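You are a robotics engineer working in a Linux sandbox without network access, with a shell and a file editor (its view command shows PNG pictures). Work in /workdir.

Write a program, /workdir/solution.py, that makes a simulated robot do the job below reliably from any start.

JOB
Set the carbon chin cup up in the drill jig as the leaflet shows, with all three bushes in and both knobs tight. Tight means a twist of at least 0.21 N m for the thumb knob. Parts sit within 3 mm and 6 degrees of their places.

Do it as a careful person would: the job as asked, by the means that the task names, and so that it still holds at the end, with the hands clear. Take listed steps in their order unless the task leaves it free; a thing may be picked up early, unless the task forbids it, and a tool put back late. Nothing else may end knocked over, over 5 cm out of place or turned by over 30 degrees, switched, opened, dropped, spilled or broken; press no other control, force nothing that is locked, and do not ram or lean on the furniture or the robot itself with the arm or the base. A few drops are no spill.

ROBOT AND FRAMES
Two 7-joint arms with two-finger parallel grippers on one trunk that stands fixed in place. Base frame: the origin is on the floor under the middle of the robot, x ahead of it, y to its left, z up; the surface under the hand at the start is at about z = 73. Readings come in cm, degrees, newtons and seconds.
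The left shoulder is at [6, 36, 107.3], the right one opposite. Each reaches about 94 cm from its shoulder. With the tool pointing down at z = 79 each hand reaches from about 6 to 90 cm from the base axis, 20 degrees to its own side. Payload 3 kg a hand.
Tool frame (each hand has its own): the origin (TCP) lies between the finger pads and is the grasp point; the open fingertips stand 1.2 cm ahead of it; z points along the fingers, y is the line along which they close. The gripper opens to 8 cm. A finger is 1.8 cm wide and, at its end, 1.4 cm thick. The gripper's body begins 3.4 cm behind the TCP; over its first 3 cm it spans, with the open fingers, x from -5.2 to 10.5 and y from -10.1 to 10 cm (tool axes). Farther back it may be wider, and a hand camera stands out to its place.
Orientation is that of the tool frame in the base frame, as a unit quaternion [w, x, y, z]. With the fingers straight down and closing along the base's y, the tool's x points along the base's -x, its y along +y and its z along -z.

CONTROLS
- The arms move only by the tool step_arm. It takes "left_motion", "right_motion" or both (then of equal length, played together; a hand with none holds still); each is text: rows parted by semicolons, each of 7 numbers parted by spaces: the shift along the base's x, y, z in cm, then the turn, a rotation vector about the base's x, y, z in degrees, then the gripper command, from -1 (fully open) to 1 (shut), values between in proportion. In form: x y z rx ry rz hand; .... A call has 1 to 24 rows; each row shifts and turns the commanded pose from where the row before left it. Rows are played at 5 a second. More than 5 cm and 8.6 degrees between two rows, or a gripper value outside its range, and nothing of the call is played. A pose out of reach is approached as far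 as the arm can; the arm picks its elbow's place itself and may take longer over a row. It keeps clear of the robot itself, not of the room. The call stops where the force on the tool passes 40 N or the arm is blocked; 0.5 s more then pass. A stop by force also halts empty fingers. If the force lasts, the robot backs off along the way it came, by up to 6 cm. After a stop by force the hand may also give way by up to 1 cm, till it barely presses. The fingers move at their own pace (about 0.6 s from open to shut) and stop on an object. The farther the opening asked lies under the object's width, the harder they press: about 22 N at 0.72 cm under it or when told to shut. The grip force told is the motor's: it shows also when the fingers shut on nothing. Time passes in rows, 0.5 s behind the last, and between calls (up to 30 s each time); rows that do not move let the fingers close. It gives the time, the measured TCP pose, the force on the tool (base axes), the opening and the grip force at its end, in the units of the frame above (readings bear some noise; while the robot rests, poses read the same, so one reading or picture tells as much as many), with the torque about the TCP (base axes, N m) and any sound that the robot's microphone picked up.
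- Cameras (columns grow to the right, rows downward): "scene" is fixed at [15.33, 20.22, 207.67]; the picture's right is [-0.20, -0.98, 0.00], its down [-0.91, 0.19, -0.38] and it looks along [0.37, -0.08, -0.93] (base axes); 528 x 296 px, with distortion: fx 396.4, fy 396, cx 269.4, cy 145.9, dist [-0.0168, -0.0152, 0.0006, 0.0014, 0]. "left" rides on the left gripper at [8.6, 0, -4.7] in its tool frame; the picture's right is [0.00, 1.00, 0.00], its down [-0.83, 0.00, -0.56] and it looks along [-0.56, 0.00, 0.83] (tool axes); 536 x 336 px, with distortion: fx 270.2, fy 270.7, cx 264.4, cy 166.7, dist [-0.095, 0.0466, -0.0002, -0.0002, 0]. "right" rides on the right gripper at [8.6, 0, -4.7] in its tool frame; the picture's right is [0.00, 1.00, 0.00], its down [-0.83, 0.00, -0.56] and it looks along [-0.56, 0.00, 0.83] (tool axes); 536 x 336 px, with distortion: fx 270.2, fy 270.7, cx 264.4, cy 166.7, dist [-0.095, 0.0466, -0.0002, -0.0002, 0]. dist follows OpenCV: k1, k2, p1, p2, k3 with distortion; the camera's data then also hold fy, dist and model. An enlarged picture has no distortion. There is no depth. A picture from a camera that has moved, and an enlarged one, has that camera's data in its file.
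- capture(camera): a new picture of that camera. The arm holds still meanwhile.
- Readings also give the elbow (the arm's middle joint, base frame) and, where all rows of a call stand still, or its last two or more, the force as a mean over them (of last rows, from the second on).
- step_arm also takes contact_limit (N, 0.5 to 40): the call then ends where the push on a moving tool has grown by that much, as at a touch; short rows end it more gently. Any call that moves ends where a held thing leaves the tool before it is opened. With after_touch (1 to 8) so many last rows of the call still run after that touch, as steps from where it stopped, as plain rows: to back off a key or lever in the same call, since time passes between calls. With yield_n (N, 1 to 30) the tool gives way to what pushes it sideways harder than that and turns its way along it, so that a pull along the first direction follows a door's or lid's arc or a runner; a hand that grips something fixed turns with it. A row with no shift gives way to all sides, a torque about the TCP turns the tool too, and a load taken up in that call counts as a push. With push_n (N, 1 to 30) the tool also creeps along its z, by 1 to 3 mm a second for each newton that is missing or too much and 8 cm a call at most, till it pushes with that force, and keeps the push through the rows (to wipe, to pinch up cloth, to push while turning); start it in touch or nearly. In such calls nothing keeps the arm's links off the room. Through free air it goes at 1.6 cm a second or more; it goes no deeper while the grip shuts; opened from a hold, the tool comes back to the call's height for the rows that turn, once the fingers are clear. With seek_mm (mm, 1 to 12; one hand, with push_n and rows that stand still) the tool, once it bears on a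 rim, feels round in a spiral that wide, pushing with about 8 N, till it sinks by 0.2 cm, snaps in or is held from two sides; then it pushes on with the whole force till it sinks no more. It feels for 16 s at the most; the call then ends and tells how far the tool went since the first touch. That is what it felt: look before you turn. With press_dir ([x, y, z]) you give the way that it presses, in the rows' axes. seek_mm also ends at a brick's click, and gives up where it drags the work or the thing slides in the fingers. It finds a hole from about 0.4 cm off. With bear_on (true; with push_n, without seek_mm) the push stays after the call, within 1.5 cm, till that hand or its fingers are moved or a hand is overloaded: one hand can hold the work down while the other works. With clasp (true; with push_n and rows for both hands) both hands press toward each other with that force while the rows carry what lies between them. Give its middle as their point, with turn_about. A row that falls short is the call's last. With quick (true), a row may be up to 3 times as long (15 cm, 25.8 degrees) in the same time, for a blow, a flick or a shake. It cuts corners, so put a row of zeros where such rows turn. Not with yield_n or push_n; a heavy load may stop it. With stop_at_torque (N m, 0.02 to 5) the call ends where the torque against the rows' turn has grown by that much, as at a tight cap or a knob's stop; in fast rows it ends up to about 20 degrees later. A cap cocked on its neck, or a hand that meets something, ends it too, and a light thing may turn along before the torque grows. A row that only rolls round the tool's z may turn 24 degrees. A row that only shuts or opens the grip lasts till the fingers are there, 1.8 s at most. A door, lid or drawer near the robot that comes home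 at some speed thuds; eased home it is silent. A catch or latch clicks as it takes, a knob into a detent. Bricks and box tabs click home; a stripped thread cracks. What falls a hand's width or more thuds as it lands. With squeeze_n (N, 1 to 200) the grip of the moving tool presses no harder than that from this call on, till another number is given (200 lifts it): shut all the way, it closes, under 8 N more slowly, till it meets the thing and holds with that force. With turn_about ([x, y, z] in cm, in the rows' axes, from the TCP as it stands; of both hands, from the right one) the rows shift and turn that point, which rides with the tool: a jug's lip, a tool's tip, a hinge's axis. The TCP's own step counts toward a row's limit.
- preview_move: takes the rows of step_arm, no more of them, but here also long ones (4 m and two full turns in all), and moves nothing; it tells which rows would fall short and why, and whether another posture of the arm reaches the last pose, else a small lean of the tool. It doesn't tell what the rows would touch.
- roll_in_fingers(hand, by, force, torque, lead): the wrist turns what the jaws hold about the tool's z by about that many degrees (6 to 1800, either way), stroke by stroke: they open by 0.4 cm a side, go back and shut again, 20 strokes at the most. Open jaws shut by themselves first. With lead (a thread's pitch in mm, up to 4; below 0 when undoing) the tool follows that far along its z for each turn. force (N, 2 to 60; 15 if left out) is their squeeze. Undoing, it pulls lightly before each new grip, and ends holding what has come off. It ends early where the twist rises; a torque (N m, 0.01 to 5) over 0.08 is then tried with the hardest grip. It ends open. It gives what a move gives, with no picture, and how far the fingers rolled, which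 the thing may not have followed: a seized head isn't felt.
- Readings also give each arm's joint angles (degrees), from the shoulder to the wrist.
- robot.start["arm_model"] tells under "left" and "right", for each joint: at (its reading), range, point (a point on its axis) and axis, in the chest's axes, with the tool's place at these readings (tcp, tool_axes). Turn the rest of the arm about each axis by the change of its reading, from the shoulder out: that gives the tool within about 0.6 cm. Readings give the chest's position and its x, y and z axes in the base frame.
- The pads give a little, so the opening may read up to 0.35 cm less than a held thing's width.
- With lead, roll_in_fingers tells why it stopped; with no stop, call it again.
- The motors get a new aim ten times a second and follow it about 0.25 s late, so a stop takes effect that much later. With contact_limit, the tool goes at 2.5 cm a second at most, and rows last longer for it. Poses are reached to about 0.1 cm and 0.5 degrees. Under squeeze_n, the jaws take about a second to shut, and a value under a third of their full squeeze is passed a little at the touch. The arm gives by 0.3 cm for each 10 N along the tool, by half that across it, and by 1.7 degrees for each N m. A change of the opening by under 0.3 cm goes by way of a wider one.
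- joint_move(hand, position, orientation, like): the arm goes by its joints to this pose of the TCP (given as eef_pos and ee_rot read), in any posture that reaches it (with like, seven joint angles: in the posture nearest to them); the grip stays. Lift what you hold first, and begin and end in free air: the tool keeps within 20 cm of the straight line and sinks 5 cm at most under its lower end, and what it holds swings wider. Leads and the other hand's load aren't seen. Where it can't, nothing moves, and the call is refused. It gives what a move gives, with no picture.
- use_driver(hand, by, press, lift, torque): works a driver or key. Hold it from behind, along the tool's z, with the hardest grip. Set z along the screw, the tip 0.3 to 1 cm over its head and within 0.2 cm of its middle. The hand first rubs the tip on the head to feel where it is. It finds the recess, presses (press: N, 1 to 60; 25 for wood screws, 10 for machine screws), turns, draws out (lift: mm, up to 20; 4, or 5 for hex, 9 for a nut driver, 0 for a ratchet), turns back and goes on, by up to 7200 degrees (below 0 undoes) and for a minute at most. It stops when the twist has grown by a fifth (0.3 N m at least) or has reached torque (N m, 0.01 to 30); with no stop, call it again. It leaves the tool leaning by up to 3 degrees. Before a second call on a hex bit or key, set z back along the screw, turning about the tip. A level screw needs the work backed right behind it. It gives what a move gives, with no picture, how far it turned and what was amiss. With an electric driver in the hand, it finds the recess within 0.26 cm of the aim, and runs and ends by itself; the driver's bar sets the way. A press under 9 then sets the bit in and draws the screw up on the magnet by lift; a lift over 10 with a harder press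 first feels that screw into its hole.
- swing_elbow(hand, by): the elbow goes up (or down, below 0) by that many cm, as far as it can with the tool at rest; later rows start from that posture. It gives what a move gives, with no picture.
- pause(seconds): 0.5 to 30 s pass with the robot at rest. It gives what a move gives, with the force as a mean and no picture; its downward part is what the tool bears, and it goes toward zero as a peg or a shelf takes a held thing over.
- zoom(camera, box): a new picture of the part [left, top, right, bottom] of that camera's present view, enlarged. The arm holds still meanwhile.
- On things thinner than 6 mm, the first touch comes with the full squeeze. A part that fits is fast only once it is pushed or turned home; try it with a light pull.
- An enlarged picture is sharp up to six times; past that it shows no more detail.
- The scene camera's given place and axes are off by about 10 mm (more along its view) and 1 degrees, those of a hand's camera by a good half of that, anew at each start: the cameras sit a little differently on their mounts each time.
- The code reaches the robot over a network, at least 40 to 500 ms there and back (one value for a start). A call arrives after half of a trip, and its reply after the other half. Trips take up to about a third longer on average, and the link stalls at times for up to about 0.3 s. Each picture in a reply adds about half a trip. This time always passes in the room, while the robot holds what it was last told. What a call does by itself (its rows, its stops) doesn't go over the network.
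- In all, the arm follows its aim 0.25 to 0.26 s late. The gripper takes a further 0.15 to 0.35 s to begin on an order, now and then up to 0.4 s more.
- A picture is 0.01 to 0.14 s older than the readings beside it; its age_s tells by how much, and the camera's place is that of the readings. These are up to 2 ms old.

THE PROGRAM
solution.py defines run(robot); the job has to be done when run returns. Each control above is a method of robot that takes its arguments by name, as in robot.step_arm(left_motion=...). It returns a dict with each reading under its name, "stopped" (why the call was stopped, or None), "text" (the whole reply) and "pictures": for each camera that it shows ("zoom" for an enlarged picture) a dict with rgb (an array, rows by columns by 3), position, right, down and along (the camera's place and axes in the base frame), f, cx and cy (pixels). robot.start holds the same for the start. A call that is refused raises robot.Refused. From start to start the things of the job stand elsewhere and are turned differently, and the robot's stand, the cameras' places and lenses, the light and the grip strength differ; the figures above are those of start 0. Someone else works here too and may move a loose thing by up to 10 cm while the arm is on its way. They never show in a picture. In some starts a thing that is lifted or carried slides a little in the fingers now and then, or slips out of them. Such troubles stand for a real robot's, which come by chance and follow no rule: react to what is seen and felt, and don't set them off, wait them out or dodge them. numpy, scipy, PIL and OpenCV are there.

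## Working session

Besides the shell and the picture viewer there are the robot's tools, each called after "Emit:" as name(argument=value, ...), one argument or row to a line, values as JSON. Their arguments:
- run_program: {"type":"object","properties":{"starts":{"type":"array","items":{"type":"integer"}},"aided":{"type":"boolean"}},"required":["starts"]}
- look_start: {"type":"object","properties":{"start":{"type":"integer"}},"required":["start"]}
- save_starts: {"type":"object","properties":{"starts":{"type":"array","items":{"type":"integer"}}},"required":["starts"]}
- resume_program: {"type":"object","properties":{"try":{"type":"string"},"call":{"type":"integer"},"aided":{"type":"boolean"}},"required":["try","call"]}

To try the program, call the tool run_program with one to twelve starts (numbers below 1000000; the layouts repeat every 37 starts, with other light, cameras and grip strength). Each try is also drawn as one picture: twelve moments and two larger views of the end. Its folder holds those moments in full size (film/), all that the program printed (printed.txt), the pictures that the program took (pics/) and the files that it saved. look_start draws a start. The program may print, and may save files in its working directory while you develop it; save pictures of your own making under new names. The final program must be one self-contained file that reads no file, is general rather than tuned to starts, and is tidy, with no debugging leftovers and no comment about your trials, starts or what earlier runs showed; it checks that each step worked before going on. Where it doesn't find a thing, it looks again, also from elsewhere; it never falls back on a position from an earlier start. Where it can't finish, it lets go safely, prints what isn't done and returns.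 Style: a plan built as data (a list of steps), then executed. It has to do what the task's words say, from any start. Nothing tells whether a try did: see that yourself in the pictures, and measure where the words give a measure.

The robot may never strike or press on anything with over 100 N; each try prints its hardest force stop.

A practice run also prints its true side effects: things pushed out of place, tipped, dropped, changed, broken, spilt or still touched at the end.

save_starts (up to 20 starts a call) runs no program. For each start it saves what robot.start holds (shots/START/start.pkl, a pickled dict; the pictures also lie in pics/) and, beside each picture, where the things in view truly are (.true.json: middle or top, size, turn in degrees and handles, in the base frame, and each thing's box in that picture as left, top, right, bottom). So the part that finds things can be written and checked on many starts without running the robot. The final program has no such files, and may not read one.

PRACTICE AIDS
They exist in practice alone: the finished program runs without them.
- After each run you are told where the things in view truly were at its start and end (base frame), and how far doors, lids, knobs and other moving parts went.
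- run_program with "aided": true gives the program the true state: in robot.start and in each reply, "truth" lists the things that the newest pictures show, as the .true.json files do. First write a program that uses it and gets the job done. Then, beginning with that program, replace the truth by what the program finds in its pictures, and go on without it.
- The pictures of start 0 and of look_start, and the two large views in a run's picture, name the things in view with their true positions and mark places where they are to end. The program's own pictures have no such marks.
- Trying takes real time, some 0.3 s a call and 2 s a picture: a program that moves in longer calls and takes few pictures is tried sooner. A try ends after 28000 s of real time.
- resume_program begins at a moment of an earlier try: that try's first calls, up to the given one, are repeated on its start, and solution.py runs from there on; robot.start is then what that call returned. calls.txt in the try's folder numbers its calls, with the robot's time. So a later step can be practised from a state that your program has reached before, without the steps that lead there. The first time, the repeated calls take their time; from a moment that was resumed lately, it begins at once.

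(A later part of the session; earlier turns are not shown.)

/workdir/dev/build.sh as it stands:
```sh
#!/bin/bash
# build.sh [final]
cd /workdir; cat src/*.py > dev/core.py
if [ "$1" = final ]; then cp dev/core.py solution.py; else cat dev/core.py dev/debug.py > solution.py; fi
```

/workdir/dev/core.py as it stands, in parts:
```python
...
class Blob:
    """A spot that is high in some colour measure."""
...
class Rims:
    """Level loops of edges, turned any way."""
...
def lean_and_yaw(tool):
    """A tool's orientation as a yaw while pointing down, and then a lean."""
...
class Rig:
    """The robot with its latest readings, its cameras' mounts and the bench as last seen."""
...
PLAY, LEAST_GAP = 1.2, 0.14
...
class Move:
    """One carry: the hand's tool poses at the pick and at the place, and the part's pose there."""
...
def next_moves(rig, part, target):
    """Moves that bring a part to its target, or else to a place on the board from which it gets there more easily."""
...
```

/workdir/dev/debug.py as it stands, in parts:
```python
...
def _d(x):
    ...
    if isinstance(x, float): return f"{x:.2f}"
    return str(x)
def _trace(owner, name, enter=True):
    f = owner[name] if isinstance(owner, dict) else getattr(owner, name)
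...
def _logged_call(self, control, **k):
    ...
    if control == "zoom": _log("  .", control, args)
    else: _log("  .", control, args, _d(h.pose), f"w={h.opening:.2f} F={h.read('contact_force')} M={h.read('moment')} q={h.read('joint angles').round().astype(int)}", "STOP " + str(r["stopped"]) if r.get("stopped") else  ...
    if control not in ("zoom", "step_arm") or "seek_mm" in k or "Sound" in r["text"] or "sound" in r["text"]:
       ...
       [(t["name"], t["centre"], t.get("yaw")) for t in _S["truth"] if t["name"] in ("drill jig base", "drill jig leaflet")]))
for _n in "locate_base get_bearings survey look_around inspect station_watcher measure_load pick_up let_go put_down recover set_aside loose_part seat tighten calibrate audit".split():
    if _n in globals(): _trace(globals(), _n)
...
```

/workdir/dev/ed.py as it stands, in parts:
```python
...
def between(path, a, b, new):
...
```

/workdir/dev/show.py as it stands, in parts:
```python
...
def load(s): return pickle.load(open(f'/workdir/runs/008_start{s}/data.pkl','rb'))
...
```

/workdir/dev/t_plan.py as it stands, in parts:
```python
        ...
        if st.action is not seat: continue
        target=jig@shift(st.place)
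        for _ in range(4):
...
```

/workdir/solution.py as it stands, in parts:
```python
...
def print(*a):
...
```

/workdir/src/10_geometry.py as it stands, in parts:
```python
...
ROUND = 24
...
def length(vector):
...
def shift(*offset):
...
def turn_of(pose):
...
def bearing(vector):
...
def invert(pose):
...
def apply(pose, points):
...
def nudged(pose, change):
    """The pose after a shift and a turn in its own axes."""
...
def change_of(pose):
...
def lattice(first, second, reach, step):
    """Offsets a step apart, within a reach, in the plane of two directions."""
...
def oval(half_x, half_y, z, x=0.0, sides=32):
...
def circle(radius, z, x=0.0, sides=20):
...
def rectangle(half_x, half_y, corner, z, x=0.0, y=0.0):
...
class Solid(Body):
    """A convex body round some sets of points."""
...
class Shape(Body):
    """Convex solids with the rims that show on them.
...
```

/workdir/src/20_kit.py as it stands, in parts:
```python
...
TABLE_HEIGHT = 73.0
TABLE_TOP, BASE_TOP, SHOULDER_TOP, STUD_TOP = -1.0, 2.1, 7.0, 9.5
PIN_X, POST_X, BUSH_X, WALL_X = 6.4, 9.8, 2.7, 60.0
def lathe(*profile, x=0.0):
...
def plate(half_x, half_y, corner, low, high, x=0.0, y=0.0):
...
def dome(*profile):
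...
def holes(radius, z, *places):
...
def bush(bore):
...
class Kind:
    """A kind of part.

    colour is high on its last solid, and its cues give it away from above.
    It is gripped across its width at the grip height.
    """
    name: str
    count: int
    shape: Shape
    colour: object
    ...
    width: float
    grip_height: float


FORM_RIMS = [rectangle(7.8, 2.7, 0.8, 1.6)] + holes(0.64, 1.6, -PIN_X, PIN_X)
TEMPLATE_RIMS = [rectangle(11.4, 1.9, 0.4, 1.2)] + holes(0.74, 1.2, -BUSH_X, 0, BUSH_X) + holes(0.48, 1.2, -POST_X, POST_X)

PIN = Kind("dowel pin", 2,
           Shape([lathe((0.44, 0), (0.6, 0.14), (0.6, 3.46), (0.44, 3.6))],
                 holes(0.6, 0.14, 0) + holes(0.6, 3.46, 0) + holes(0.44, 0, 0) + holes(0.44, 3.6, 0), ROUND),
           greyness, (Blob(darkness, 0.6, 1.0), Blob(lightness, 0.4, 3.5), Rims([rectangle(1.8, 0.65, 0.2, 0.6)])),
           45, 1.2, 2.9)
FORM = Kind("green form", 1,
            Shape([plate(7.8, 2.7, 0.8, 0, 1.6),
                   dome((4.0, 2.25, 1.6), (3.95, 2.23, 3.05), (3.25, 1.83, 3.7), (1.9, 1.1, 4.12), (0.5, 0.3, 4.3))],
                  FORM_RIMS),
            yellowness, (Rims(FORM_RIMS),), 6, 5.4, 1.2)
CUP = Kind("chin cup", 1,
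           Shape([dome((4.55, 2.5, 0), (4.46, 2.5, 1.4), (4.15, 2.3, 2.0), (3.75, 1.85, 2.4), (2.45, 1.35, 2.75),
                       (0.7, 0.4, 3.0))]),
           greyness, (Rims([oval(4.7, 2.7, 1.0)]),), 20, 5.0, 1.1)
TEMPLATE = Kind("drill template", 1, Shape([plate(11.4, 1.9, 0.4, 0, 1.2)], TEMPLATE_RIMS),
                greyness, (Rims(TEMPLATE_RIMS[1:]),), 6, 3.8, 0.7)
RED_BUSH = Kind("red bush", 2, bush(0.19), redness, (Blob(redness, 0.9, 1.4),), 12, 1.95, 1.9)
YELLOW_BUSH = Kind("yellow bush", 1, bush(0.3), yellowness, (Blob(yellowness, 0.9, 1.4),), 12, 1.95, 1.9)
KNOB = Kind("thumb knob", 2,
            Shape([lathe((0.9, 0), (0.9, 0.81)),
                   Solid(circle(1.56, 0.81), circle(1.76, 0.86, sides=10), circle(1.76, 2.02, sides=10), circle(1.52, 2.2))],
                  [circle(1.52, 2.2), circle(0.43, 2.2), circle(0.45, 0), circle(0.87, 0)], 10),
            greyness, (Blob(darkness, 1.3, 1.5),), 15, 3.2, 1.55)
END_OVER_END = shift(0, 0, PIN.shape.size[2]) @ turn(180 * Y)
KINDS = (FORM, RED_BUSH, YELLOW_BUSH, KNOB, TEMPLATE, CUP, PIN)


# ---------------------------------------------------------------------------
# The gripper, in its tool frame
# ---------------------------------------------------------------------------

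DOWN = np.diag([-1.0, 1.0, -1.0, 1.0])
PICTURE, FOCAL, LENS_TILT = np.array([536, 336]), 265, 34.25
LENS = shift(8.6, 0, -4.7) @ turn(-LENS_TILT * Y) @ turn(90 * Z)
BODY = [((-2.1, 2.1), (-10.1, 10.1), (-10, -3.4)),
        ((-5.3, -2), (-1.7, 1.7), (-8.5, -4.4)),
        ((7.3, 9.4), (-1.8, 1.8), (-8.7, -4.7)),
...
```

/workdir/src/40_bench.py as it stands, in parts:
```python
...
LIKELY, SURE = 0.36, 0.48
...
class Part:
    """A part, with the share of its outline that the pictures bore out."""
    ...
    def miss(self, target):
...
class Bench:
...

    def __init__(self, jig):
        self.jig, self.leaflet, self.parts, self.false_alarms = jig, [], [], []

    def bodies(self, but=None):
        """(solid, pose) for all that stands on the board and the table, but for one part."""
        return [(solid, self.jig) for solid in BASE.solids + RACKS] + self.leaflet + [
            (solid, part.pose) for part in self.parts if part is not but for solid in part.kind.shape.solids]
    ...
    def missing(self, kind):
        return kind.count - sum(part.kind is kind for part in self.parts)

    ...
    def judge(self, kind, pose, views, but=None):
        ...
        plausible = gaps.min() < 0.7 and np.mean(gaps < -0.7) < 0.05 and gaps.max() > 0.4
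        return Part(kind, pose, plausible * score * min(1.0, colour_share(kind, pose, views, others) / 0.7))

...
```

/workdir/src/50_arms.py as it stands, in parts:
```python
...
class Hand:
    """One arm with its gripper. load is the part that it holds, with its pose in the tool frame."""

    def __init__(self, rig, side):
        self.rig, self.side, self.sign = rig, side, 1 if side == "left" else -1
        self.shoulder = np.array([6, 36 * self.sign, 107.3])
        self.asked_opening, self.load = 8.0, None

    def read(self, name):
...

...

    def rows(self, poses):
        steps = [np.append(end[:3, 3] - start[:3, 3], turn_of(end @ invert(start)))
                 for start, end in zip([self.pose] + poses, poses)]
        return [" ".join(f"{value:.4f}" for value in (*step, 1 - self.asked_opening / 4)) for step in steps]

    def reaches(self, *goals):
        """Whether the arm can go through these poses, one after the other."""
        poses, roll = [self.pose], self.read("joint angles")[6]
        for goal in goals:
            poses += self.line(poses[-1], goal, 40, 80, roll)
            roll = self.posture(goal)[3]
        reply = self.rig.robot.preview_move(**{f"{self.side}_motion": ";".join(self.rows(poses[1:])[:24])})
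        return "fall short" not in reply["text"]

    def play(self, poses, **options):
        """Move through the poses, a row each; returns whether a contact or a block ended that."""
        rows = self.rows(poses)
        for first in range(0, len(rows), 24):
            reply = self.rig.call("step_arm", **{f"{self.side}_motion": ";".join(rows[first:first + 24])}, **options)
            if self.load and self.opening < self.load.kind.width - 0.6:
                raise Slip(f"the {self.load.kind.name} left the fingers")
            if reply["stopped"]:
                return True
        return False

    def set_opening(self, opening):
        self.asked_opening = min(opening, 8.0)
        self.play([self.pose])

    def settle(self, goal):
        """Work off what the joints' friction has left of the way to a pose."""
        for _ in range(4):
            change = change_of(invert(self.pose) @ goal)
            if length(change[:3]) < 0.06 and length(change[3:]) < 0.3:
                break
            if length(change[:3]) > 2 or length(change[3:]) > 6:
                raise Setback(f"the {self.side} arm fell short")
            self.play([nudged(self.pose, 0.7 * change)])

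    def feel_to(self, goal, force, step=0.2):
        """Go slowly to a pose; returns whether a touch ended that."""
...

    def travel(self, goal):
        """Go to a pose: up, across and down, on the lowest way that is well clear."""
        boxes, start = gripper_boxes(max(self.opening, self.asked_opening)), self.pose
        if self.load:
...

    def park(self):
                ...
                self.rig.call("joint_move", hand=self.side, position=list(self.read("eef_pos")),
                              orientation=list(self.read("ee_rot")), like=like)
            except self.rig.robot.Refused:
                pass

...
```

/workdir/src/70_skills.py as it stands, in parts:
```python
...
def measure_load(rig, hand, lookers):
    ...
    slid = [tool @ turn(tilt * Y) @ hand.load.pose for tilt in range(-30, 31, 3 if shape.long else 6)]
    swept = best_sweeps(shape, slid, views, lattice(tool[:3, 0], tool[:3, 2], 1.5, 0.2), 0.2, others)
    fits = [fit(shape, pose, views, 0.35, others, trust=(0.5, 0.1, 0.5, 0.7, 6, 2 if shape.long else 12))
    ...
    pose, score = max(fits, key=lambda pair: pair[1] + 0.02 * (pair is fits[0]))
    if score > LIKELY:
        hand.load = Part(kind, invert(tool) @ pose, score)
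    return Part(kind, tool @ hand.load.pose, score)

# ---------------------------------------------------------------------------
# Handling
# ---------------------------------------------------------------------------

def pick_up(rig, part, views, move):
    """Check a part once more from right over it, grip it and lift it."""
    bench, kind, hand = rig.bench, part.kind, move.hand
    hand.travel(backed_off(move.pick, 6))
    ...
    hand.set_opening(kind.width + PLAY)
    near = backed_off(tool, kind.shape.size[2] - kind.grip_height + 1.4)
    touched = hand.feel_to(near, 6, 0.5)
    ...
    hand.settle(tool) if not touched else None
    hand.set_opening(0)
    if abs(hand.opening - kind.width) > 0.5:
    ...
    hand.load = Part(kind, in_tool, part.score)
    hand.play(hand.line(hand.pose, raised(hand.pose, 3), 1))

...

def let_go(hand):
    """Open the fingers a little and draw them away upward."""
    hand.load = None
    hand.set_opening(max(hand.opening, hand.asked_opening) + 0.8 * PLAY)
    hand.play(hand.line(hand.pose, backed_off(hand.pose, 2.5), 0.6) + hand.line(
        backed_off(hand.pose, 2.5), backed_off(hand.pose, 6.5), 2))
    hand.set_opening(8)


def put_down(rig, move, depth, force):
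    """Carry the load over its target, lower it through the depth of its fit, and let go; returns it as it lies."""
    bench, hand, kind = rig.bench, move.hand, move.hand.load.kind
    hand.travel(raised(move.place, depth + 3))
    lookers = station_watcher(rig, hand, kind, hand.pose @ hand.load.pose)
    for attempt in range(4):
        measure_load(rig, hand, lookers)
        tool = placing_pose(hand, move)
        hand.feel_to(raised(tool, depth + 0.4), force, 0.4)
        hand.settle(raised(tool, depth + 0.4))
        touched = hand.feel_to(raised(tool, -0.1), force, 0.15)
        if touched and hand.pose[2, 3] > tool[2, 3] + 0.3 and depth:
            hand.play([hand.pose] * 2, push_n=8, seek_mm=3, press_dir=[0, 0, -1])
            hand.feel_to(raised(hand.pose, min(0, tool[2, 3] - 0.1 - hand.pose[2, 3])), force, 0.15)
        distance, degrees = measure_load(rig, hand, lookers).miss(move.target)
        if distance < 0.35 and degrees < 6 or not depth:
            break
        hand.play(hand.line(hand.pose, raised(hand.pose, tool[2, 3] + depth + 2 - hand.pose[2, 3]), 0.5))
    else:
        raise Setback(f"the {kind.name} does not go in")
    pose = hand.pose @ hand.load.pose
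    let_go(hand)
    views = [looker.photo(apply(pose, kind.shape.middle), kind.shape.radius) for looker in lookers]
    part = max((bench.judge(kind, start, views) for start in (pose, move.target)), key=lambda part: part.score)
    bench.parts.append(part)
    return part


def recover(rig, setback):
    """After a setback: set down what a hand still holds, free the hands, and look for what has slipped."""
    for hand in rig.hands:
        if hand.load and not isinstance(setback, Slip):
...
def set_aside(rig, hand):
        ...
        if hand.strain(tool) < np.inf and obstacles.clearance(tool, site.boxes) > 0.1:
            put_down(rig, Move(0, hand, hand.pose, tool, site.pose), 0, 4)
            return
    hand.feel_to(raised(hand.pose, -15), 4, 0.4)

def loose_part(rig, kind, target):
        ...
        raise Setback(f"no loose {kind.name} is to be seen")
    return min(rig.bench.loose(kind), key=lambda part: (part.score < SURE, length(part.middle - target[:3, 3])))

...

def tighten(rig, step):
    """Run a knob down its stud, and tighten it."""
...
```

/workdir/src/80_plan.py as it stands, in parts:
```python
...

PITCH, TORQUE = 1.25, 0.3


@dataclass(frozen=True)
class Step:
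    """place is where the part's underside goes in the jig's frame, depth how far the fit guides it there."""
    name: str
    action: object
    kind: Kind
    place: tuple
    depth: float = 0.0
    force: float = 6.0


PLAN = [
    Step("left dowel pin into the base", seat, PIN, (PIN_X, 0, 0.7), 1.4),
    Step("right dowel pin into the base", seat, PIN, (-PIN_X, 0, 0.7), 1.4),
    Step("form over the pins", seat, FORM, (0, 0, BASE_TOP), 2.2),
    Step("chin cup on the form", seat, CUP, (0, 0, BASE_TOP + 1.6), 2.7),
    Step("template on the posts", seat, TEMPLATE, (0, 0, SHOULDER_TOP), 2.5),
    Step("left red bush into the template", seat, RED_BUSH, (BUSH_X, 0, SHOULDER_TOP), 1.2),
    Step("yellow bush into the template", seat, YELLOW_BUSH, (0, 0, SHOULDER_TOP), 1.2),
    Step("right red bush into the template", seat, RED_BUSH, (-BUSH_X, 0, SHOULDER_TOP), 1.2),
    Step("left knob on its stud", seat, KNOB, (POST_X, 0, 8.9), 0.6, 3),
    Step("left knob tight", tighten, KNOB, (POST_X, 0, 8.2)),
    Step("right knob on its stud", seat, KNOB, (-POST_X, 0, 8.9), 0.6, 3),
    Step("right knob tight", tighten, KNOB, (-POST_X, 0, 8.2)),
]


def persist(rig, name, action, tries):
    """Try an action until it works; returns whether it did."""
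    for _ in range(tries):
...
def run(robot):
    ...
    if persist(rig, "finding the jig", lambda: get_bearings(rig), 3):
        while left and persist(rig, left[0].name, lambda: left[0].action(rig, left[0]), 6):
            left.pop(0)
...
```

```bash
cd /workdir; python - <<'EOF'
import sys; sys.path.insert(0,'dev'); from ed import *
a='50_arms.py'
sub(a,'''    """One arm with its gripper. load is the part that it holds, with its pose in the tool frame."""
''','''    """One arm with its gripper.

    aim is the pose that it was last told, and load the part that it holds, with its pose in the tool frame.
    """
''')
sub(a,"        self.asked_opening, self.load = 8.0, None\n","        self.aim, self.asked_opening, self.load = self.pose, 8.0, None\n")
between(a,"    def rows(self, poses):","    def travel(self",'''    def rows(self, poses):
        steps = [np.append(end[:3, 3] - start[:3, 3], turn_of(end @ invert(start)))
                 for start, end in zip([self.aim] + poses, poses)]
        rows = [" ".join(f"{value:.4f}" for value in (*step, 1 - self.asked_opening / 4)) for step in steps]
        return {f"{self.side}_motion": ";".join(rows[:24])}

    def reaches(self, *goals):
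        """Whether the arm can go through these poses, one after the other."""
        poses, roll = [self.aim], self.read("joint angles")[6]
        for goal in goals:
            poses += self.line(poses[-1], goal, 40, 80, roll)
            roll = self.posture(goal)[3]
        return "fall short" not in self.rig.robot.preview_move(**self.rows(poses[1:]))["text"]

    def is_at(self, pose, distance, degrees):
        change = change_of(invert(pose) @ self.pose)
        return length(change[:3]) < distance and length(change[3:]) < degrees

    def play(self, poses, **options):
        """Move through the poses, a row each; returns whether a contact or a block ended that."""
        for first in range(0, len(poses), 24):
            reply, aim = self.rig.call("step_arm", **self.rows(poses[first:]), **options), poses[first:][:24][-1]
            followed = self.is_at(aim, 0.5, 3) and not reply["stopped"] and "push_n" not in options
            self.aim = nudged(aim, 0.25 * change_of(invert(aim) @ self.pose)) if followed else self.pose
            if self.load and self.opening < self.load.kind.width - 0.6:
                raise Slip(f"the {self.load.kind.name} left the fingers")
            if reply["stopped"]:
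                return True
        return False

    def set_opening(self, opening):
        self.asked_opening = min(opening, 8.0)
        self.play([self.aim])

    def feel_to(self, goal, force, step=0.2):
        """Go slowly to a pose; returns whether a touch ended that."""
        return self.play(self.line(self.aim, goal, step, 2), contact_limit=force)

    def rise(self, height, step):
        self.play(self.line(self.aim, raised(self.aim, height), step))

''')
sub(a,"gripper_boxes(max(self.opening, self.asked_opening)), self.pose","gripper_boxes(max(self.opening, self.asked_opening)), self.aim")
sub(a,'''        change = change_of(invert(self.pose) @ goal)
        if length(change[:3]) > 1.5 or length(change[3:]) > 5:
            raise Setback(f"the {self.side} arm fell short")

    def park''','''        if self.is_at(goal, 3, 10) and not self.is_at(goal, 0.4, 2):
            self.feel_to(goal, 6, 0.5)
        if not self.is_at(goal, 1, 4):
            raise Setback(f"the {self.side} arm fell short")

    def park''')
sub(a,'''like=like)
            except''','''like=like)
                self.aim = self.pose
            except''')
b='40_bench.py'
sub(b,'''    def __init__(self, jig):
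        self.jig, self.leaflet, self.parts, self.false_alarms = jig, [], [], []
''','''    def __init__(self, jig):
        self.jig, self.leaflet, self.parts, self.false_alarms = jig, [], [], []

    def seats(self, kind):
        return [self.jig @ shift(place) for place in kind.seats]
''')
sub(b,"        return Part(kind, pose, plausible *","        plausible |= any(Part(kind, pose, score).miss(seat)[0] < 1.5 for seat in self.seats(kind))\n        return Part(kind, pose, plausible *")
sub(b,"return kind.count - sum(","return len(kind.seats) - sum(")
k='20_kit.py'
sub(k,'''    colour is high on its last solid, and its cues give it away from above.
    It is gripped across its width at the grip height.
    """
    name: str
    count: int
''','''    colour is high on its last solid, and its cues give it away from above.
    It is gripped across its width at the grip height. seats are the places
    of its underside in the jig, and depth is how far the fit guides it there.
    """
    name: str
''')
sub(k,"    grip_height: float\n","    grip_height: float\n    seats: tuple\n    depth: float\n")
between(k,'PIN = Kind(','END_OVER_END','''PIN = Kind(
    "dowel pin",
    Shape([lathe((0.44, 0), (0.6, 0.14), (0.6, 3.46), (0.44, 3.6))],
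          holes(0.6, 0.14, 0) + holes(0.6, 3.46, 0) + holes(0.44, 0, 0) + holes(0.44, 3.6, 0), ROUND),
    greyness, (Blob(darkness, 0.6, 1.0), Blob(lightness, 0.4, 3.5), Rims([rectangle(1.8, 0.65, 0.2, 0.6)])),
    tries=45, width=1.2, grip_height=2.9, seats=((PIN_X, 0, 0.7), (-PIN_X, 0, 0.7)), depth=1.4)
FORM = Kind(
    "green form",
    Shape([plate(7.8, 2.7, 0.8, 0, 1.6),
           dome((4.0, 2.25, 1.6), (3.95, 2.23, 3.05), (3.25, 1.83, 3.7), (1.9, 1.1, 4.12), (0.5, 0.3, 4.3))],
          FORM_RIMS),
    yellowness, (Rims(FORM_RIMS),),
    tries=6, width=5.4, grip_height=1.2, seats=((0, 0, BASE_TOP),), depth=2.2)
CUP = Kind(
    "chin cup",
    Shape([dome((4.55, 2.5, 0), (4.46, 2.5, 1.4), (4.15, 2.3, 2.0), (3.75, 1.85, 2.4), (2.45, 1.35, 2.75),
                (0.7, 0.4, 3.0))]),
    greyness, (Rims([oval(4.7, 2.7, 1.0)]),),
    tries=20, width=5.0, grip_height=1.1, seats=((0, 0, BASE_TOP + 1.6),), depth=2.7)
TEMPLATE = Kind(
    "drill template", Shape([plate(11.4, 1.9, 0.4, 0, 1.2)], TEMPLATE_RIMS), greyness, (Rims(TEMPLATE_RIMS[1:]),),
    tries=6, width=3.8, grip_height=0.7, seats=((0, 0, SHOULDER_TOP),), depth=2.5)
RED_BUSH = Kind(
    "red bush", bush(0.19), redness, (Blob(redness, 0.9, 1.4),),
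    tries=12, width=1.95, grip_height=1.9, seats=((BUSH_X, 0, SHOULDER_TOP), (-BUSH_X, 0, SHOULDER_TOP)), depth=1.2)
YELLOW_BUSH = Kind(
    "yellow bush", bush(0.3), yellowness, (Blob(yellowness, 0.9, 1.4),),
    tries=12, width=1.95, grip_height=1.9, seats=((0, 0, SHOULDER_TOP),), depth=1.2)
KNOB = Kind(
    "thumb knob",
    Shape([lathe((0.9, 0), (0.9, 0.81)),
           Solid(circle(1.56, 0.81), circle(1.76, 0.86, sides=10), circle(1.76, 2.02, sides=10), circle(1.52, 2.2))],
          [circle(1.52, 2.2), circle(0.43, 2.2), circle(0.45, 0), circle(0.87, 0)], 10),
    greyness, (Blob(darkness, 1.3, 1.5),),
    tries=15, width=3.2, grip_height=1.55, seats=((POST_X, 0, 8.9), (-POST_X, 0, 8.9)), depth=0.6)
''')
sub(k,"TABLE_TOP, BASE_TOP, SHOULDER_TOP, STUD_TOP = -1.0, 2.1, 7.0, 9.5","TABLE_TOP, BASE_TOP, SHOULDER_TOP, TEMPLATE_TOP, STUD_TOP = -1.0, 2.1, 7.0, 8.2, 9.5")
s='70_skills.py'
sub(s,"lattice(tool[:3, 0], tool[:3, 2], 1.5, 0.2)","lattice(tool[:3, 0], tool[:3, 2], 2.2, 0.2)")
sub(s,"    if score > LIKELY:\n        hand.load","    if score > SURE:\n        hand.load")
between(s,"    near = backed_off(tool, kind.shape.size[2]","    hand.set_opening(0)",'''    touched = hand.feel_to(backed_off(tool, 1), 5, 0.4) or hand.feel_to(tool, 4)
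    if touched and not hand.is_at(tool, 0.3, 3):
        raise Setback(f"the fingers met something on their way to the {kind.name}")
''')
sub(s,"    hand.play(hand.line(hand.pose, raised(hand.pose, 3), 1))","    hand.rise(3, 1)")
between(s,"def let_go(hand):","def recover(",'''def let_go(hand):
    """Open the fingers a little and draw them away upward."""
    hand.load = None
    hand.set_opening(max(hand.opening + 0.8 * PLAY, hand.asked_opening))
    hand.play([backed_off(hand.aim, up) for up in (0.4, 0.8, 1.3, 1.8, 2.5, 3.5, 5, 6.5)])
    hand.set_opening(8)


def lower_load(rig, move, depth):
    """Lower the load onto its target, through the depth of its fit; it is felt into a mouth that it has missed."""
    hand, tool = move.hand, placing_pose(move.hand, move)
    if Obstacles(rig.bench).clearance(raised(tool, 0.2 + depth / 2), gripper_boxes(hand.opening)) <= 0:
        raise Setback(f"the {hand.load.kind.name} sits too far askew in the fingers")
    if hand.feel_to(raised(tool, depth + 0.5), TOUCH, 0.4):
        return
    if hand.feel_to(raised(tool, -0.15), TOUCH, 0.15) and depth and hand.pose[2, 3] > tool[2, 3] + max(0.35, depth / 3):
        hand.play([hand.aim] * 2, push_n=8, seek_mm=3, press_dir=[0, 0, -1])


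def put_down(rig, move, depth=0.0):
    """Carry the load over its target, lower it, and let go; returns it as it lies."""
    bench, hand, kind = rig.bench, move.hand, move.hand.load.kind
    hand.travel(raised(move.place, depth + 3))
    lookers = station_watcher(rig, hand, kind, hand.pose @ hand.load.pose)
    for _ in range(4):
        measure_load(rig, hand, lookers)
        lower_load(rig, move, depth)
        offset = measure_load(rig, hand, lookers).middle - apply(move.target, kind.shape.middle)
        if length(offset[:2]) < (0.35 if depth else 1) and offset[2] < max(0.35, depth / 3):
            break
        hand.rise(depth + 2, 0.5)
    else:
        raise Setback(f"the {kind.name} does not go in")
    pose = hand.pose @ hand.load.pose
    let_go(hand)
    views = [looker.photo(apply(pose, kind.shape.middle), kind.shape.radius) for looker in lookers]
    part = max((bench.judge(kind, start, views) for start in (pose, move.target)), key=lambda part: part.score)
    bench.parts.append(part)
    return part


''')
sub(s,"put_down(rig, Move(0, hand, hand.pose, tool, site.pose), 0, 4)","put_down(rig, Move(0, hand, hand.pose, tool, site.pose))")
sub(s,"hand.feel_to(raised(hand.pose, -15), 4, 0.4)","hand.feel_to(raised(hand.aim, -15), TOUCH, 0.4)")
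sub(s,"# Handling\n# ---------------------------------------------------------------------------\n","# Handling\n# ---------------------------------------------------------------------------\n\nTOUCH, PITCH, TORQUE = 5, 1.25, 0.3\n\n")
between(s,"    return min(rig.bench.loose(kind), key","def tighten(",'''    return min(rig.bench.loose(kind), key=lambda part: part.miss(target)[0] + 100 * (
        part.score < SURE and part.miss(target)[0] > kind.shape.radius + 1))


def sits(part, target):
    distance, degrees = part.miss(target)
    part.seated = part.score > SURE and distance < 0.28 and degrees < 5
    return part.seated


def seat(rig, kind, target):
    """Bring a part into its place in the jig, by way of the board if it has to be turned over or handed on."""
    for _ in range(5):
        part = loose_part(rig, kind, target)
        first = next(next_moves(rig, part, target), None)
        hands = [first.hand, rig.other(first.hand)] if first else nearest_hands(rig, part.middle)
        part, views = inspect(rig, part, hands)
        if sits(part, target):
            return
        for move in next_moves(rig, part, target):
            rig.other(move.hand).park()
            if move.hand.reaches(backed_off(move.pick, 6), move.pick, raised(move.pick, 10),
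                                 raised(move.place, 8), move.place):
                break
        else:
            raise Setback(f"there is no way to grip the {kind.name}")
        pick_up(rig, part, views, move)
        if sits(put_down(rig, move, kind.depth if move.target is target else 0), target):
            return
    raise Setback(f"the {kind.name} does not sit in its place")


''')
between(s,"def tighten(",None,'''def tighten(rig, kind, target):
    """Run a knob down its stud, and tighten it."""
    bench = rig.bench
    knob = min((part for part in bench.parts if part.kind is kind and part.seated), key=lambda part: part.miss(target)[0])
    grip = np.append(target[:2, 3], knob.pose[2, 3] + kind.grip_height + 0.55)
    yaws = [bearing(knob.pose[:3, 0]) + 36 * k for k in range(10)]
    hand, tool = min(((hand, tool_at(grip, yaw)) for hand in rig.hands for yaw in yaws),
                     key=lambda pair: pair[0].strain(pair[1]) + abs(pair[0].posture(pair[1])[3] + 45) / 90)
    rig.other(hand).park()
    hand.travel(raised(tool, 4))
    hand.set_opening(kind.width + PLAY)
    if hand.feel_to(tool, TOUCH, 0.3):
        raise Setback("the fingers met something on their way to the knob")
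    for _ in range(4):
        reply = rig.call("roll_in_fingers", hand=hand.side, by=1440, lead=PITCH, torque=TORQUE)
        hand.aim = hand.pose
        if reply["fingers rolled"] < 1400:
            break
    let_go(hand)


''')
p='80_plan.py'
between(p,"PITCH, TORQUE","def persist",'''@dataclass(frozen=True)
class Step:
    """An action on a part of some kind, at the first or the second of that kind's seats."""
    name: str
    action: object
    kind: Kind
    seat: int = 0

    def take(self, rig):
        self.action(rig, self.kind, rig.bench.seats(self.kind)[self.seat])


PLAN = [
    Step("left dowel pin into the base", seat, PIN),
    Step("right dowel pin into the base", seat, PIN, 1),
    Step("form over the pins", seat, FORM),
    Step("chin cup on the form", seat, CUP),
    Step("template on the posts", seat, TEMPLATE),
    Step("left red bush into the template", seat, RED_BUSH),
    Step("yellow bush into the template", seat, YELLOW_BUSH),
    Step("right red bush into the template", seat, RED_BUSH, 1),
    Step("left knob on its stud", seat, KNOB),
    Step("left knob tight", tighten, KNOB),
    Step("right knob on its stud", seat, KNOB, 1),
    Step("right knob tight", tighten, KNOB, 1),
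]


''')
sub(p,"lambda: left[0].action(rig, left[0])","lambda: left[0].take(rig)")
EOF
sed -i 's/target=jig@shift(st.place)/target=b.seats(st.kind)[st.seat]/' dev/t_plan.py
python - <<'EOF'
s=open('/workdir/dev/debug.py').read()
s=s.replace('''"STOP " + str(r["stopped"]) if''','''"STOP " + str(r["stopped"]).replace("the force on the tool changed by as much as was asked","touch").split(";")[0].replace("stopped in ","") if''')
s=s.replace("    return str(x)\n","    if isinstance(x, dict): return '{}'\n    return str(x)\n")
s=s.replace('"locate_base get_bearings','"lower_load locate_base get_bearings')
open('/workdir/dev/debug.py','w').write(s)
EOF
dev/build.sh; python -c "import solution"; rm -f log.txt
```

```text
(no output)
```

Emit:
run_program(
  starts=[1,7],
  aided=true,
)

```text
start 1: the program ran to its end; ended at 822 s after 378 calls; force stops 0; side effects: none; picture: runs/012_start1/film.png
truly, at the start (base frame, cm): dowel pin middle [55.1, 2.0, 75.8], turned 57.0 degrees; dowel pin middle [53.8, -12.6, 75.8], turned -36.0 degrees; green form middle [77.2, 32.4, 76.1], turned 171.0 degrees; carbon chin cup middle [72.9, 20.4, 75.5], turned -168.0 degrees; drill template middle [71.0, -24.2, 74.6], turned 175.0 degrees; red drill bush middle [71.1, -30.5, 75.2], turned 124.0 degrees; yellow drill bush middle [56.5, -1.6, 75.2], turned 89.0 degrees; red drill bush middle [68.0, -34.8, 75.2], turned -46.0 degrees; thumb knob middle [56.1, -43.4, 74.1], turned 117.0 degrees; thumb knob middle [47.0, -36.4, 74.1], turned 16.0 degrees; drill jig base middle [64.3, -3.0, 78.7], turned -90.0 degrees; drill jig kit board middle [65.8, -3.0, 74.2], turned -90.0 degrees
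truly, at the end (base frame, cm): dowel pin middle [64.3, 3.4, 76.5], turned 60.0 degrees; green form middle [64.2, -3.0, 78.2], turned 90.0 degrees; carbon chin cup middle [64.3, -2.9, 79.2], turned 91.0 degrees; drill template middle [64.3, -3.0, 81.6], turned -90.0 degrees; red drill bush middle [64.3, -0.3, 82.2], turned 180.0 degrees; yellow drill bush middle [64.3, -3.0, 82.2], turned 14.0 degrees; thumb knob middle [64.3, -12.8, 83.7], turned 91.0 degrees; thumb knob middle [64.2, 6.8, 83.6], turned 154.0 degrees
t=822 calls=378 cpu=95

start 7: the program ran to its end; ended at 850 s after 410 calls; force stops 0; side effects: none; picture: runs/012_start7/film.png
truly, at the start (base frame, cm): dowel pin middle [63.7, -13.3, 75.8], turned -67.0 degrees; green form middle [65.0, 13.7, 76.1], turned 3.0 degrees; carbon chin cup middle [64.4, 28.4, 75.5], turned -124.0 degrees; drill template middle [66.7, -37.7, 74.6], turned 177.0 degrees; red drill bush middle [68.3, 2.8, 75.2], turned -108.0 degrees; yellow drill bush middle [46.7, -17.0, 75.2], turned 61.0 degrees; red drill bush middle [37.8, -33.0, 74.2], turned -45.0 degrees; thumb knob middle [38.7, -6.3, 74.2], turned 63.0 degrees; thumb knob middle [47.4, -40.3, 75.1], turned 6.0 degrees; drill jig base middle [54.3, -3.0, 78.7], turned -90.0 degrees; drill jig kit board middle [55.8, -3.0, 74.2], turned -90.0 degrees; drill jig leaflet middle [88.8, -5.9, 86.3], turned -76.0 degrees
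truly, at the end (base frame, cm): dowel pin middle [54.3, 3.5, 76.5], turned -51.0 degrees; green form middle [54.3, -2.9, 78.2], turned -90.0 degrees; carbon chin cup middle [54.3, -2.9, 79.2], turned -90.0 degrees; drill template middle [54.3, -3.0, 81.6], turned -90.0 degrees; red drill bush middle [54.3, -0.3, 82.2], turned -139.0 degrees; red drill bush middle [54.3, -5.7, 82.2], turned 69.0 degrees; thumb knob middle [54.3, -12.8, 83.6], turned 82.0 degrees
right red bush into the template: the red bush left the fingers
t=850 calls=410 cpu=120
```

```bash
cd /workdir; grep -A12 "> tighten" runs/012_start1/log.txt | sed -E "s/ +/ /g" | cut -c1-420 | grep -v "travel"; grep -h "< put_down\|seek_mm\|PRINT\|< recover" runs/012_start{1,7}/log.txt | sed -E "s/ +/ /g" | cut -c1-170 | grep -v "PRINT done"; cat runs/012_start1/printed.txt
```

```text
[ 595.4 # 331] > tighten thumb knob P([64.27 6.74 82.9 ] yaw=90.0 tilt=0)
[ 600.2 # 332] . step_arm {'left_motion': 14} T([53.99 40.92 99.87] yaw=0 lean=[-0. -0.]) w=8.00 F=[0.3 0.5 0.5] M=[-0.01 0.01 0.03] q=[ 8 -6 -14 137 -2 49 -5] 
[ 602.7 # 333] . step_arm {'right_motion': 9} T([64.28 6.87 89.02] yaw=90 lean=[-0. -0.]) w=8.01 F=[1. 0.2 0.5] M=[-0.03 -0.02 0.04] q=[ 31 43 8 83 -6 55 -51] 
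[ 604.0 # 334] . step_arm {'right_motion': 1} T([64.27 6.85 88.99] yaw=90 lean=[-0. -0.]) w=4.39 F=[-0.4 -0.8 0.4] M=[-0.01 0.03 0.03] q=[ 31 43 8 83 -6 55 -51] 
[ 607.5 # 335] . step_arm {'right_motion': 14, 'contact_limit': 5} T([64.24 6.7 85.22] yaw=90 lean=[-0. -0.]) w=4.39 F=[ 0.1 -0.1 -0.8] M=[ 0.02 -0.02 0. ] q=[ 31 46 7 83 -7 52 -50] 
[ 675.4 # 336] . roll_in_fingers {'hand': 'right', 'by': 1440, 'lead': 1.25, 'torque': 0.3} T([64.24 6.78 84.91] yaw=-80 lean=[0. 0.]) w=5.04 F=[ 0.8 -0.8 0.6] M=[0.01 0.01 0.01] q=[ 47 47 -13 83 13 52 110] 
[ 675.4 # 336] text: fingers rolled: 1070.0 | strokes: 7
[ 675.4 # 336] > let_go right
[ 676.7 # 337] . step_arm {'right_motion': 1} T([64.24 6.79 84.9 ] yaw=-80 lean=[0. 0.]) w=6.06 F=[ 0.5 -0.6 0.5] M=[0.01 0.01 0.02] q=[ 47 47 -13 83 13 52 110] 
[ 679.2 # 338] . step_arm {'right_motion': 8} T([64.19 6.8 91.42] yaw=-80 lean=[0. 0.]) w=6.06 F=[ 0.1 -0.6 0.1] M=[-0.01 0.01 0. ] q=[ 47 41 -14 82 11 58 110] 
[ 680.2 # 339] . step_arm {'right_motion': 1} T([64.2 6.79 91.42] yaw=-80 lean=[0. 0.]) w=7.95 F=[-0.4 -1.2 0.4] M=[0.02 0.01 0.03] q=[ 47 41 -14 82 11 58 110] 
--
[ 730.5 # 368] > tighten thumb knob P([ 64.28 -12.86 82.9 ] yaw=90.0 tilt=0)
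[ 736.4 # 369] . step_arm {'left_motion': 20} T([53.8 40.89 99.97] yaw=0 lean=[ 0. -0.]) w=8.00 F=[-0.7 -0.8 0.7] M=[ 0. -0.05 0. ] q=[ 5 -6 -11 137 -2 49 -5] 
[ 737.7 # 370] . step_arm {'right_motion': 3} T([ 64.3 -12.89 89.06] yaw=53 lean=[0. 0.]) w=8.01 F=[0.5 0.5 0.3] M=[-0.02 0.01 0.01] q=[ 25 27 -4 110 3 44 -34] 
[ 739.0 # 371] . step_arm {'right_motion': 1} T([ 64.3 -12.9 89.01] yaw=53 lean=[0. 0.]) w=4.39 F=[ 0.5 -0.3 -1.1] M=[0. 0. 0.] q=[ 25 27 -4 110 3 44 -33] 
[ 742.5 # 372] . step_arm {'right_motion': 14, 'contact_limit': 5} T([ 64.23 -12.83 85.1 ] yaw=53 lean=[0. 0.]) w=4.39 F=[-0.6 -0.3 0. ] M=[ 0.01 0.05 -0.04] q=[ 25 31 -3 110 3 40 -33] 
[ 809.4 # 373] . roll_in_fingers {'hand': 'right', 'by': 1440, 'lead': 1.25, 'torque': 0.3} T([ 64.3 -12.78 84.73] yaw=-108 lean=[-1. 1.]) w=5.05 F=[ 0.3 0.1 -0.2] M=[-0.04 -0.01 0. ] q=[ 41 33 -20 109 16 42 119] 
[ 809.4 # 373] text: fingers rolled: 1060.0 | strokes: 7
[ 809.4 # 373] > let_go right
[ 810.7 # 374] . step_arm {'right_motion': 1} T([ 64.3 -12.78 84.73] yaw=-108 lean=[-1. 1.]) w=6.07 F=[ 1. 1.5 -0.6] M=[ 0.03 -0.01 -0.02] q=[ 41 33 -20 109 16 42 119] 
[ 813.0 # 375] . step_arm {'right_motion': 8} T([ 64.35 -12.94 91.24] yaw=-108 lean=[-1. 1.]) w=6.07 F=[ 0.3 -0.2 -0.3] M=[-0.01 -0.02 0.03] q=[ 47 28 -28 108 16 49 119] 
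[ 814.2 # 376] . step_arm {'right_motion': 1} T([ 64.36 -12.9 91.3 ] yaw=-108 lean=[-1. 1.]) w=7.96 F=[-0.2 -0.2 0.1] M=[-0.04 0.01 -0.02] q=[ 47 28 -28 108 16 49 119] 
[ 164.4 # 96] < put_down <dowel pin mid=[64.26 3.36 76.54] tilt=1 yaw=-90 sc=0.74 err=[-0.04 -0.04 0.04] ttilt=0 tyaw=58.0> cpu=1.8
[ 216.1 # 125] < put_down <dowel pin mid=[64.29 -9.46 76.53] tilt=1 yaw=60 sc=0.69 err=[-0.01 -0.06 0.03] ttilt=0 tyaw=-6.0> cpu=1.9
[ 272.4 # 155] < put_down <green form mid=[64.23 -3.08 78.29] tilt=0 yaw=90 sc=0.84 err=[ 0.03 -0.08 0.09] ttilt=0 tyaw=90.0> cpu=2.8
[ 326.4 # 184] < put_down <chin cup mid=[64.26 -2.93 79.24] tilt=0 yaw=91 sc=0.77 err=[-0.04 -0.03 0.04] ttilt=0 tyaw=91.0> cpu=2.6
[ 380.7 # 213] < put_down <drill template mid=[64.26 -3. 81.59] tilt=0 yaw=90 sc=0.82 err=[-0.04 -0.1 -0.01] ttilt=0 tyaw=-90.0> cpu=2.3
[ 429.7 # 242] < put_down <red bush mid=[64.3 -0.37 82.26] tilt=0 yaw=90 sc=0.87 err=[-0. -0.07 0.06] ttilt=0 tyaw=180.0> cpu=1.8
[ 487.1 # 271] < put_down <yellow bush mid=[64.22 -3.04 82.25] tilt=0 yaw=90 sc=0.74 err=[ 0.02 -0.04 0.05] ttilt=0 tyaw=14.0> cpu=2.1
[ 534.8 # 294] . step_arm {'right_motion': 2, 'push_n': 8, 'seek_mm': 3, 'press_dir': [0, 0, -1]} T([64.34 -5.74 83.79] yaw=75 lean=[-0. -0.]) w=1.86 F=[-0.1 -0.3 -0.1] M
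[ 541.4 # 301] < put_down <red bush mid=[64.36 -5.75 82.25] tilt=0 yaw=90 sc=0.81 err=[-0.04 -0.05 0.05] ttilt=0 tyaw=-17.0> cpu=3.1
[ 595.4 # 331] < put_down <thumb knob mid=[64.25 6.75 84.05] tilt=0 yaw=90 sc=0.74 err=[ 0.05 -0.05 0.05] ttilt=0 tyaw=144.0> cpu=2.8
[ 730.5 # 368] < put_down <thumb knob mid=[ 64.3 -12.86 84.07] tilt=0 yaw=89 sc=0.79 err=[ 0. -0.06 0.07] ttilt=0 tyaw=71.0> cpu=2.2
[ 151.7 # 91] . step_arm {'right_motion': 2, 'push_n': 8, 'seek_mm': 3, 'press_dir': [0, 0, -1]} T([54.34 3.39 77.85] yaw=135 lean=[3. 3.]) w=1.12 F=[ 0. -0.6 0. ] M=[-0.
[ 157.4 # 98] < put_down <dowel pin mid=[54.37 3.41 76.5 ] tilt=0 yaw=135 sc=0.61 err=[ 0.07 0.01 -0. ] ttilt=0 tyaw=-52.0> cpu=1.8
[ 202.8 # 121] . step_arm {'right_motion': 2, 'push_n': 8, 'seek_mm': 3, 'press_dir': [0, 0, -1]} T([54.21 -9.47 78.23] yaw=60 lean=[-4. 2.]) w=1.07 F=[ 1.1 -0.4 0.7] M=[
[ 208.9 # 128] < put_down <dowel pin mid=[54.36 -9.34 76.47] tilt=0 yaw=90 sc=0.73 err=[ 0.06 0.06 -0.03] ttilt=0 tyaw=57.0> cpu=2.1
[ 260.8 # 157] < put_down <green form mid=[54.4 -2.93 78.28] tilt=0 yaw=-90 sc=0.83 err=[ 0.1 -0.03 0.08] ttilt=0 tyaw=-90.0> cpu=2.7
[ 307.5 # 186] < put_down <chin cup mid=[54.39 -2.86 79.26] tilt=0 yaw=90 sc=0.82 err=[0.09 0.04 0.06] ttilt=0 tyaw=-90.0> cpu=2.7
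[ 358.2 # 215] < put_down <drill template mid=[54.37 -2.91 81.57] tilt=0 yaw=90 sc=0.82 err=[ 0.07 -0.01 -0.03] ttilt=0 tyaw=-90.0> cpu=2.8
[ 407.2 # 244] < put_down <red bush mid=[54.39 -0.24 82.26] tilt=0 yaw=90 sc=0.78 err=[ 0.09 -0.04 0.06] ttilt=0 tyaw=-139.0> cpu=1.9
[ 454.7 # 273] < put_down <yellow bush mid=[54.34 -2.92 82.24] tilt=0 yaw=90 sc=0.78 err=[ 0.04 -0.02 0.04] ttilt=0 tyaw=91.0> cpu=2.0
[ 495.0 # 291] PRINT right red bush into the template: the red bush left the fingers
[ 572.0 # 333] < put_down <red bush mid=[54.39 -5.75 82.26] tilt=0 yaw=90 sc=0.78 err=[ 0.09 -0.05 0.06] ttilt=0 tyaw=69.0> cpu=2.6
[ 621.2 # 362] < put_down <thumb knob mid=[54.4 6.8 84.07] tilt=0 yaw=94 sc=0.65 err=[ 0.1 -0. 0.07] ttilt=0 tyaw=78.0> cpu=2.8
[ 753.5 # 399] < put_down <thumb knob mid=[ 54.3 -12.77 84.02] tilt=0 yaw=53 sc=0.76 err=[-0. 0.03 0.02] ttilt=0 tyaw=72.0> cpu=2.4
t=822 calls=378 cpu=95
```

View /workdir/runs/012_start7/film.png

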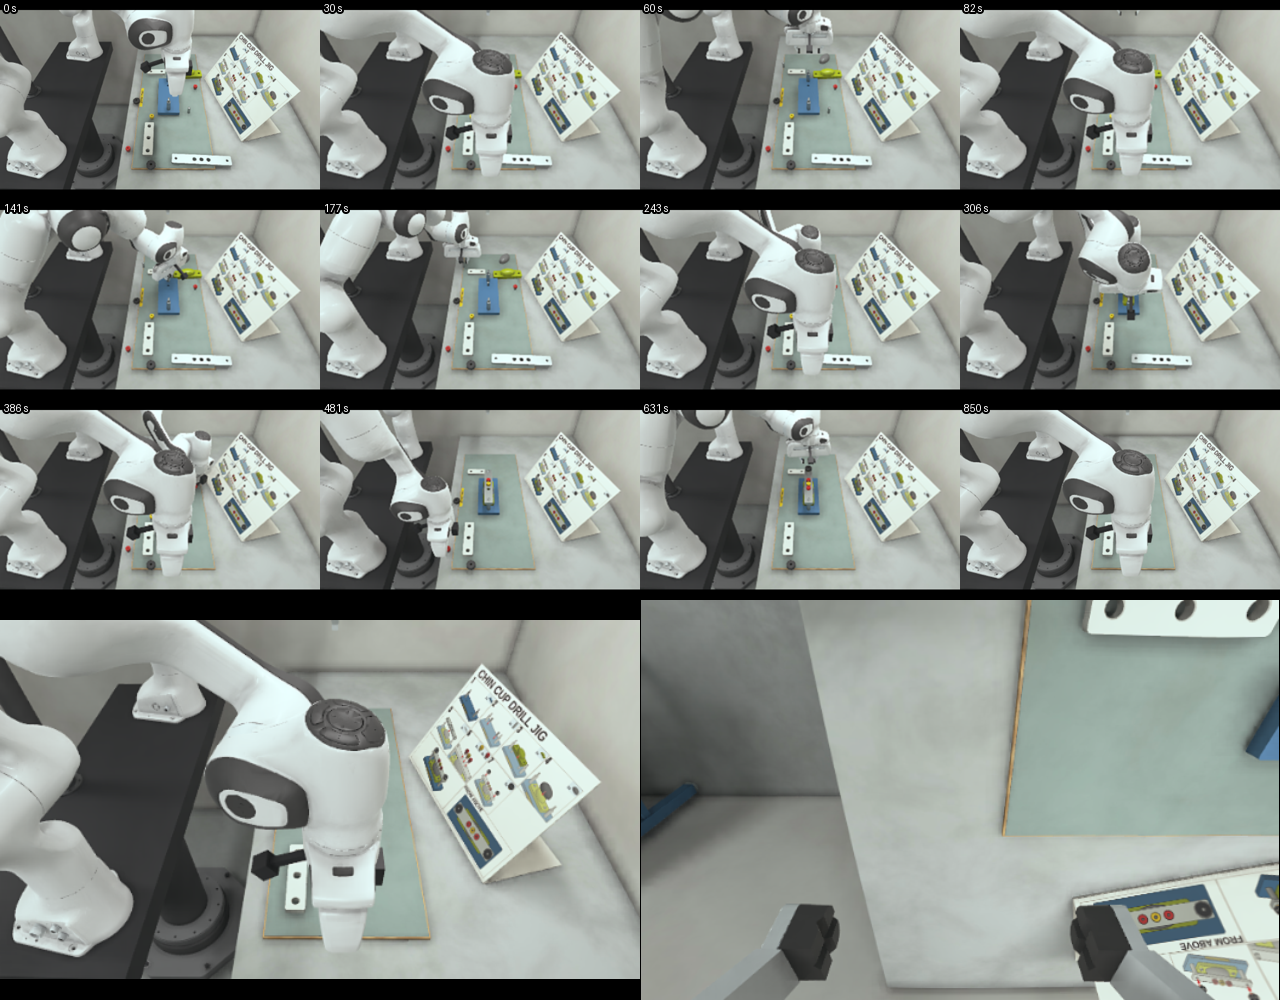

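```bash
cd /workdir; sed -n '334,338p' runs/012_start1/calls.txt; cat > dev/e8.py <<'EOF'


def run(robot):
    rig = Rig(robot); hand = rig.hands[1]
    def show(tag, r):
        print(tag, " | ".join(l for l in r["text"].split("\n") if not l.startswith(("left_", "chest", "truth", "right_elbow", "right_ee_rot", "right_joint")))[:700], "STOPPED=", r["stopped"], [k for k in r if not k.startswith(("left", "right", "chest"))],
              [(t["centre"], t["yaw"]) for t in r.get("truth", []) if t["name"] == "thumb knob"])
    for k in range(3):
        r = rig.call("roll_in_fingers", hand="right", by=1440, lead=1.25, torque=0.3); show("roll", r)
        if r["stopped"] or len(r["text"].split("\n")) > 99: break
    hand.aim = hand.pose
    show("zoom", rig.call("capture", camera="right"))
    hand.set_opening(0)
    print(hand.opening, hand.read("grasp_force"), hand.read("moment"), hand.read("joint angles"))
    for k in range(8):
        r = rig.call("step_arm", right_motion="0 0 0 0 0 -0.7 1;0 0 0 0 0 0 1;0 0 0 0 0 0 1;0 0 0 0 0 0 1")
        print(k, "yaw %.1f" % lean_and_yaw(hand.pose)[1], hand.opening, hand.read("moment"), hand.read("contact_force"), [kk for kk in r if "mean" in kk])
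    show("zoom", rig.call("capture", camera="right"))
EOF
cat dev/core.py dev/e8.py > solution.py
```

```text
334 604.0 s step_arm
335 607.5 s step_arm
336 675.4 s roll_in_fingers
337 676.7 s step_arm
338 679.2 s step_arm
```

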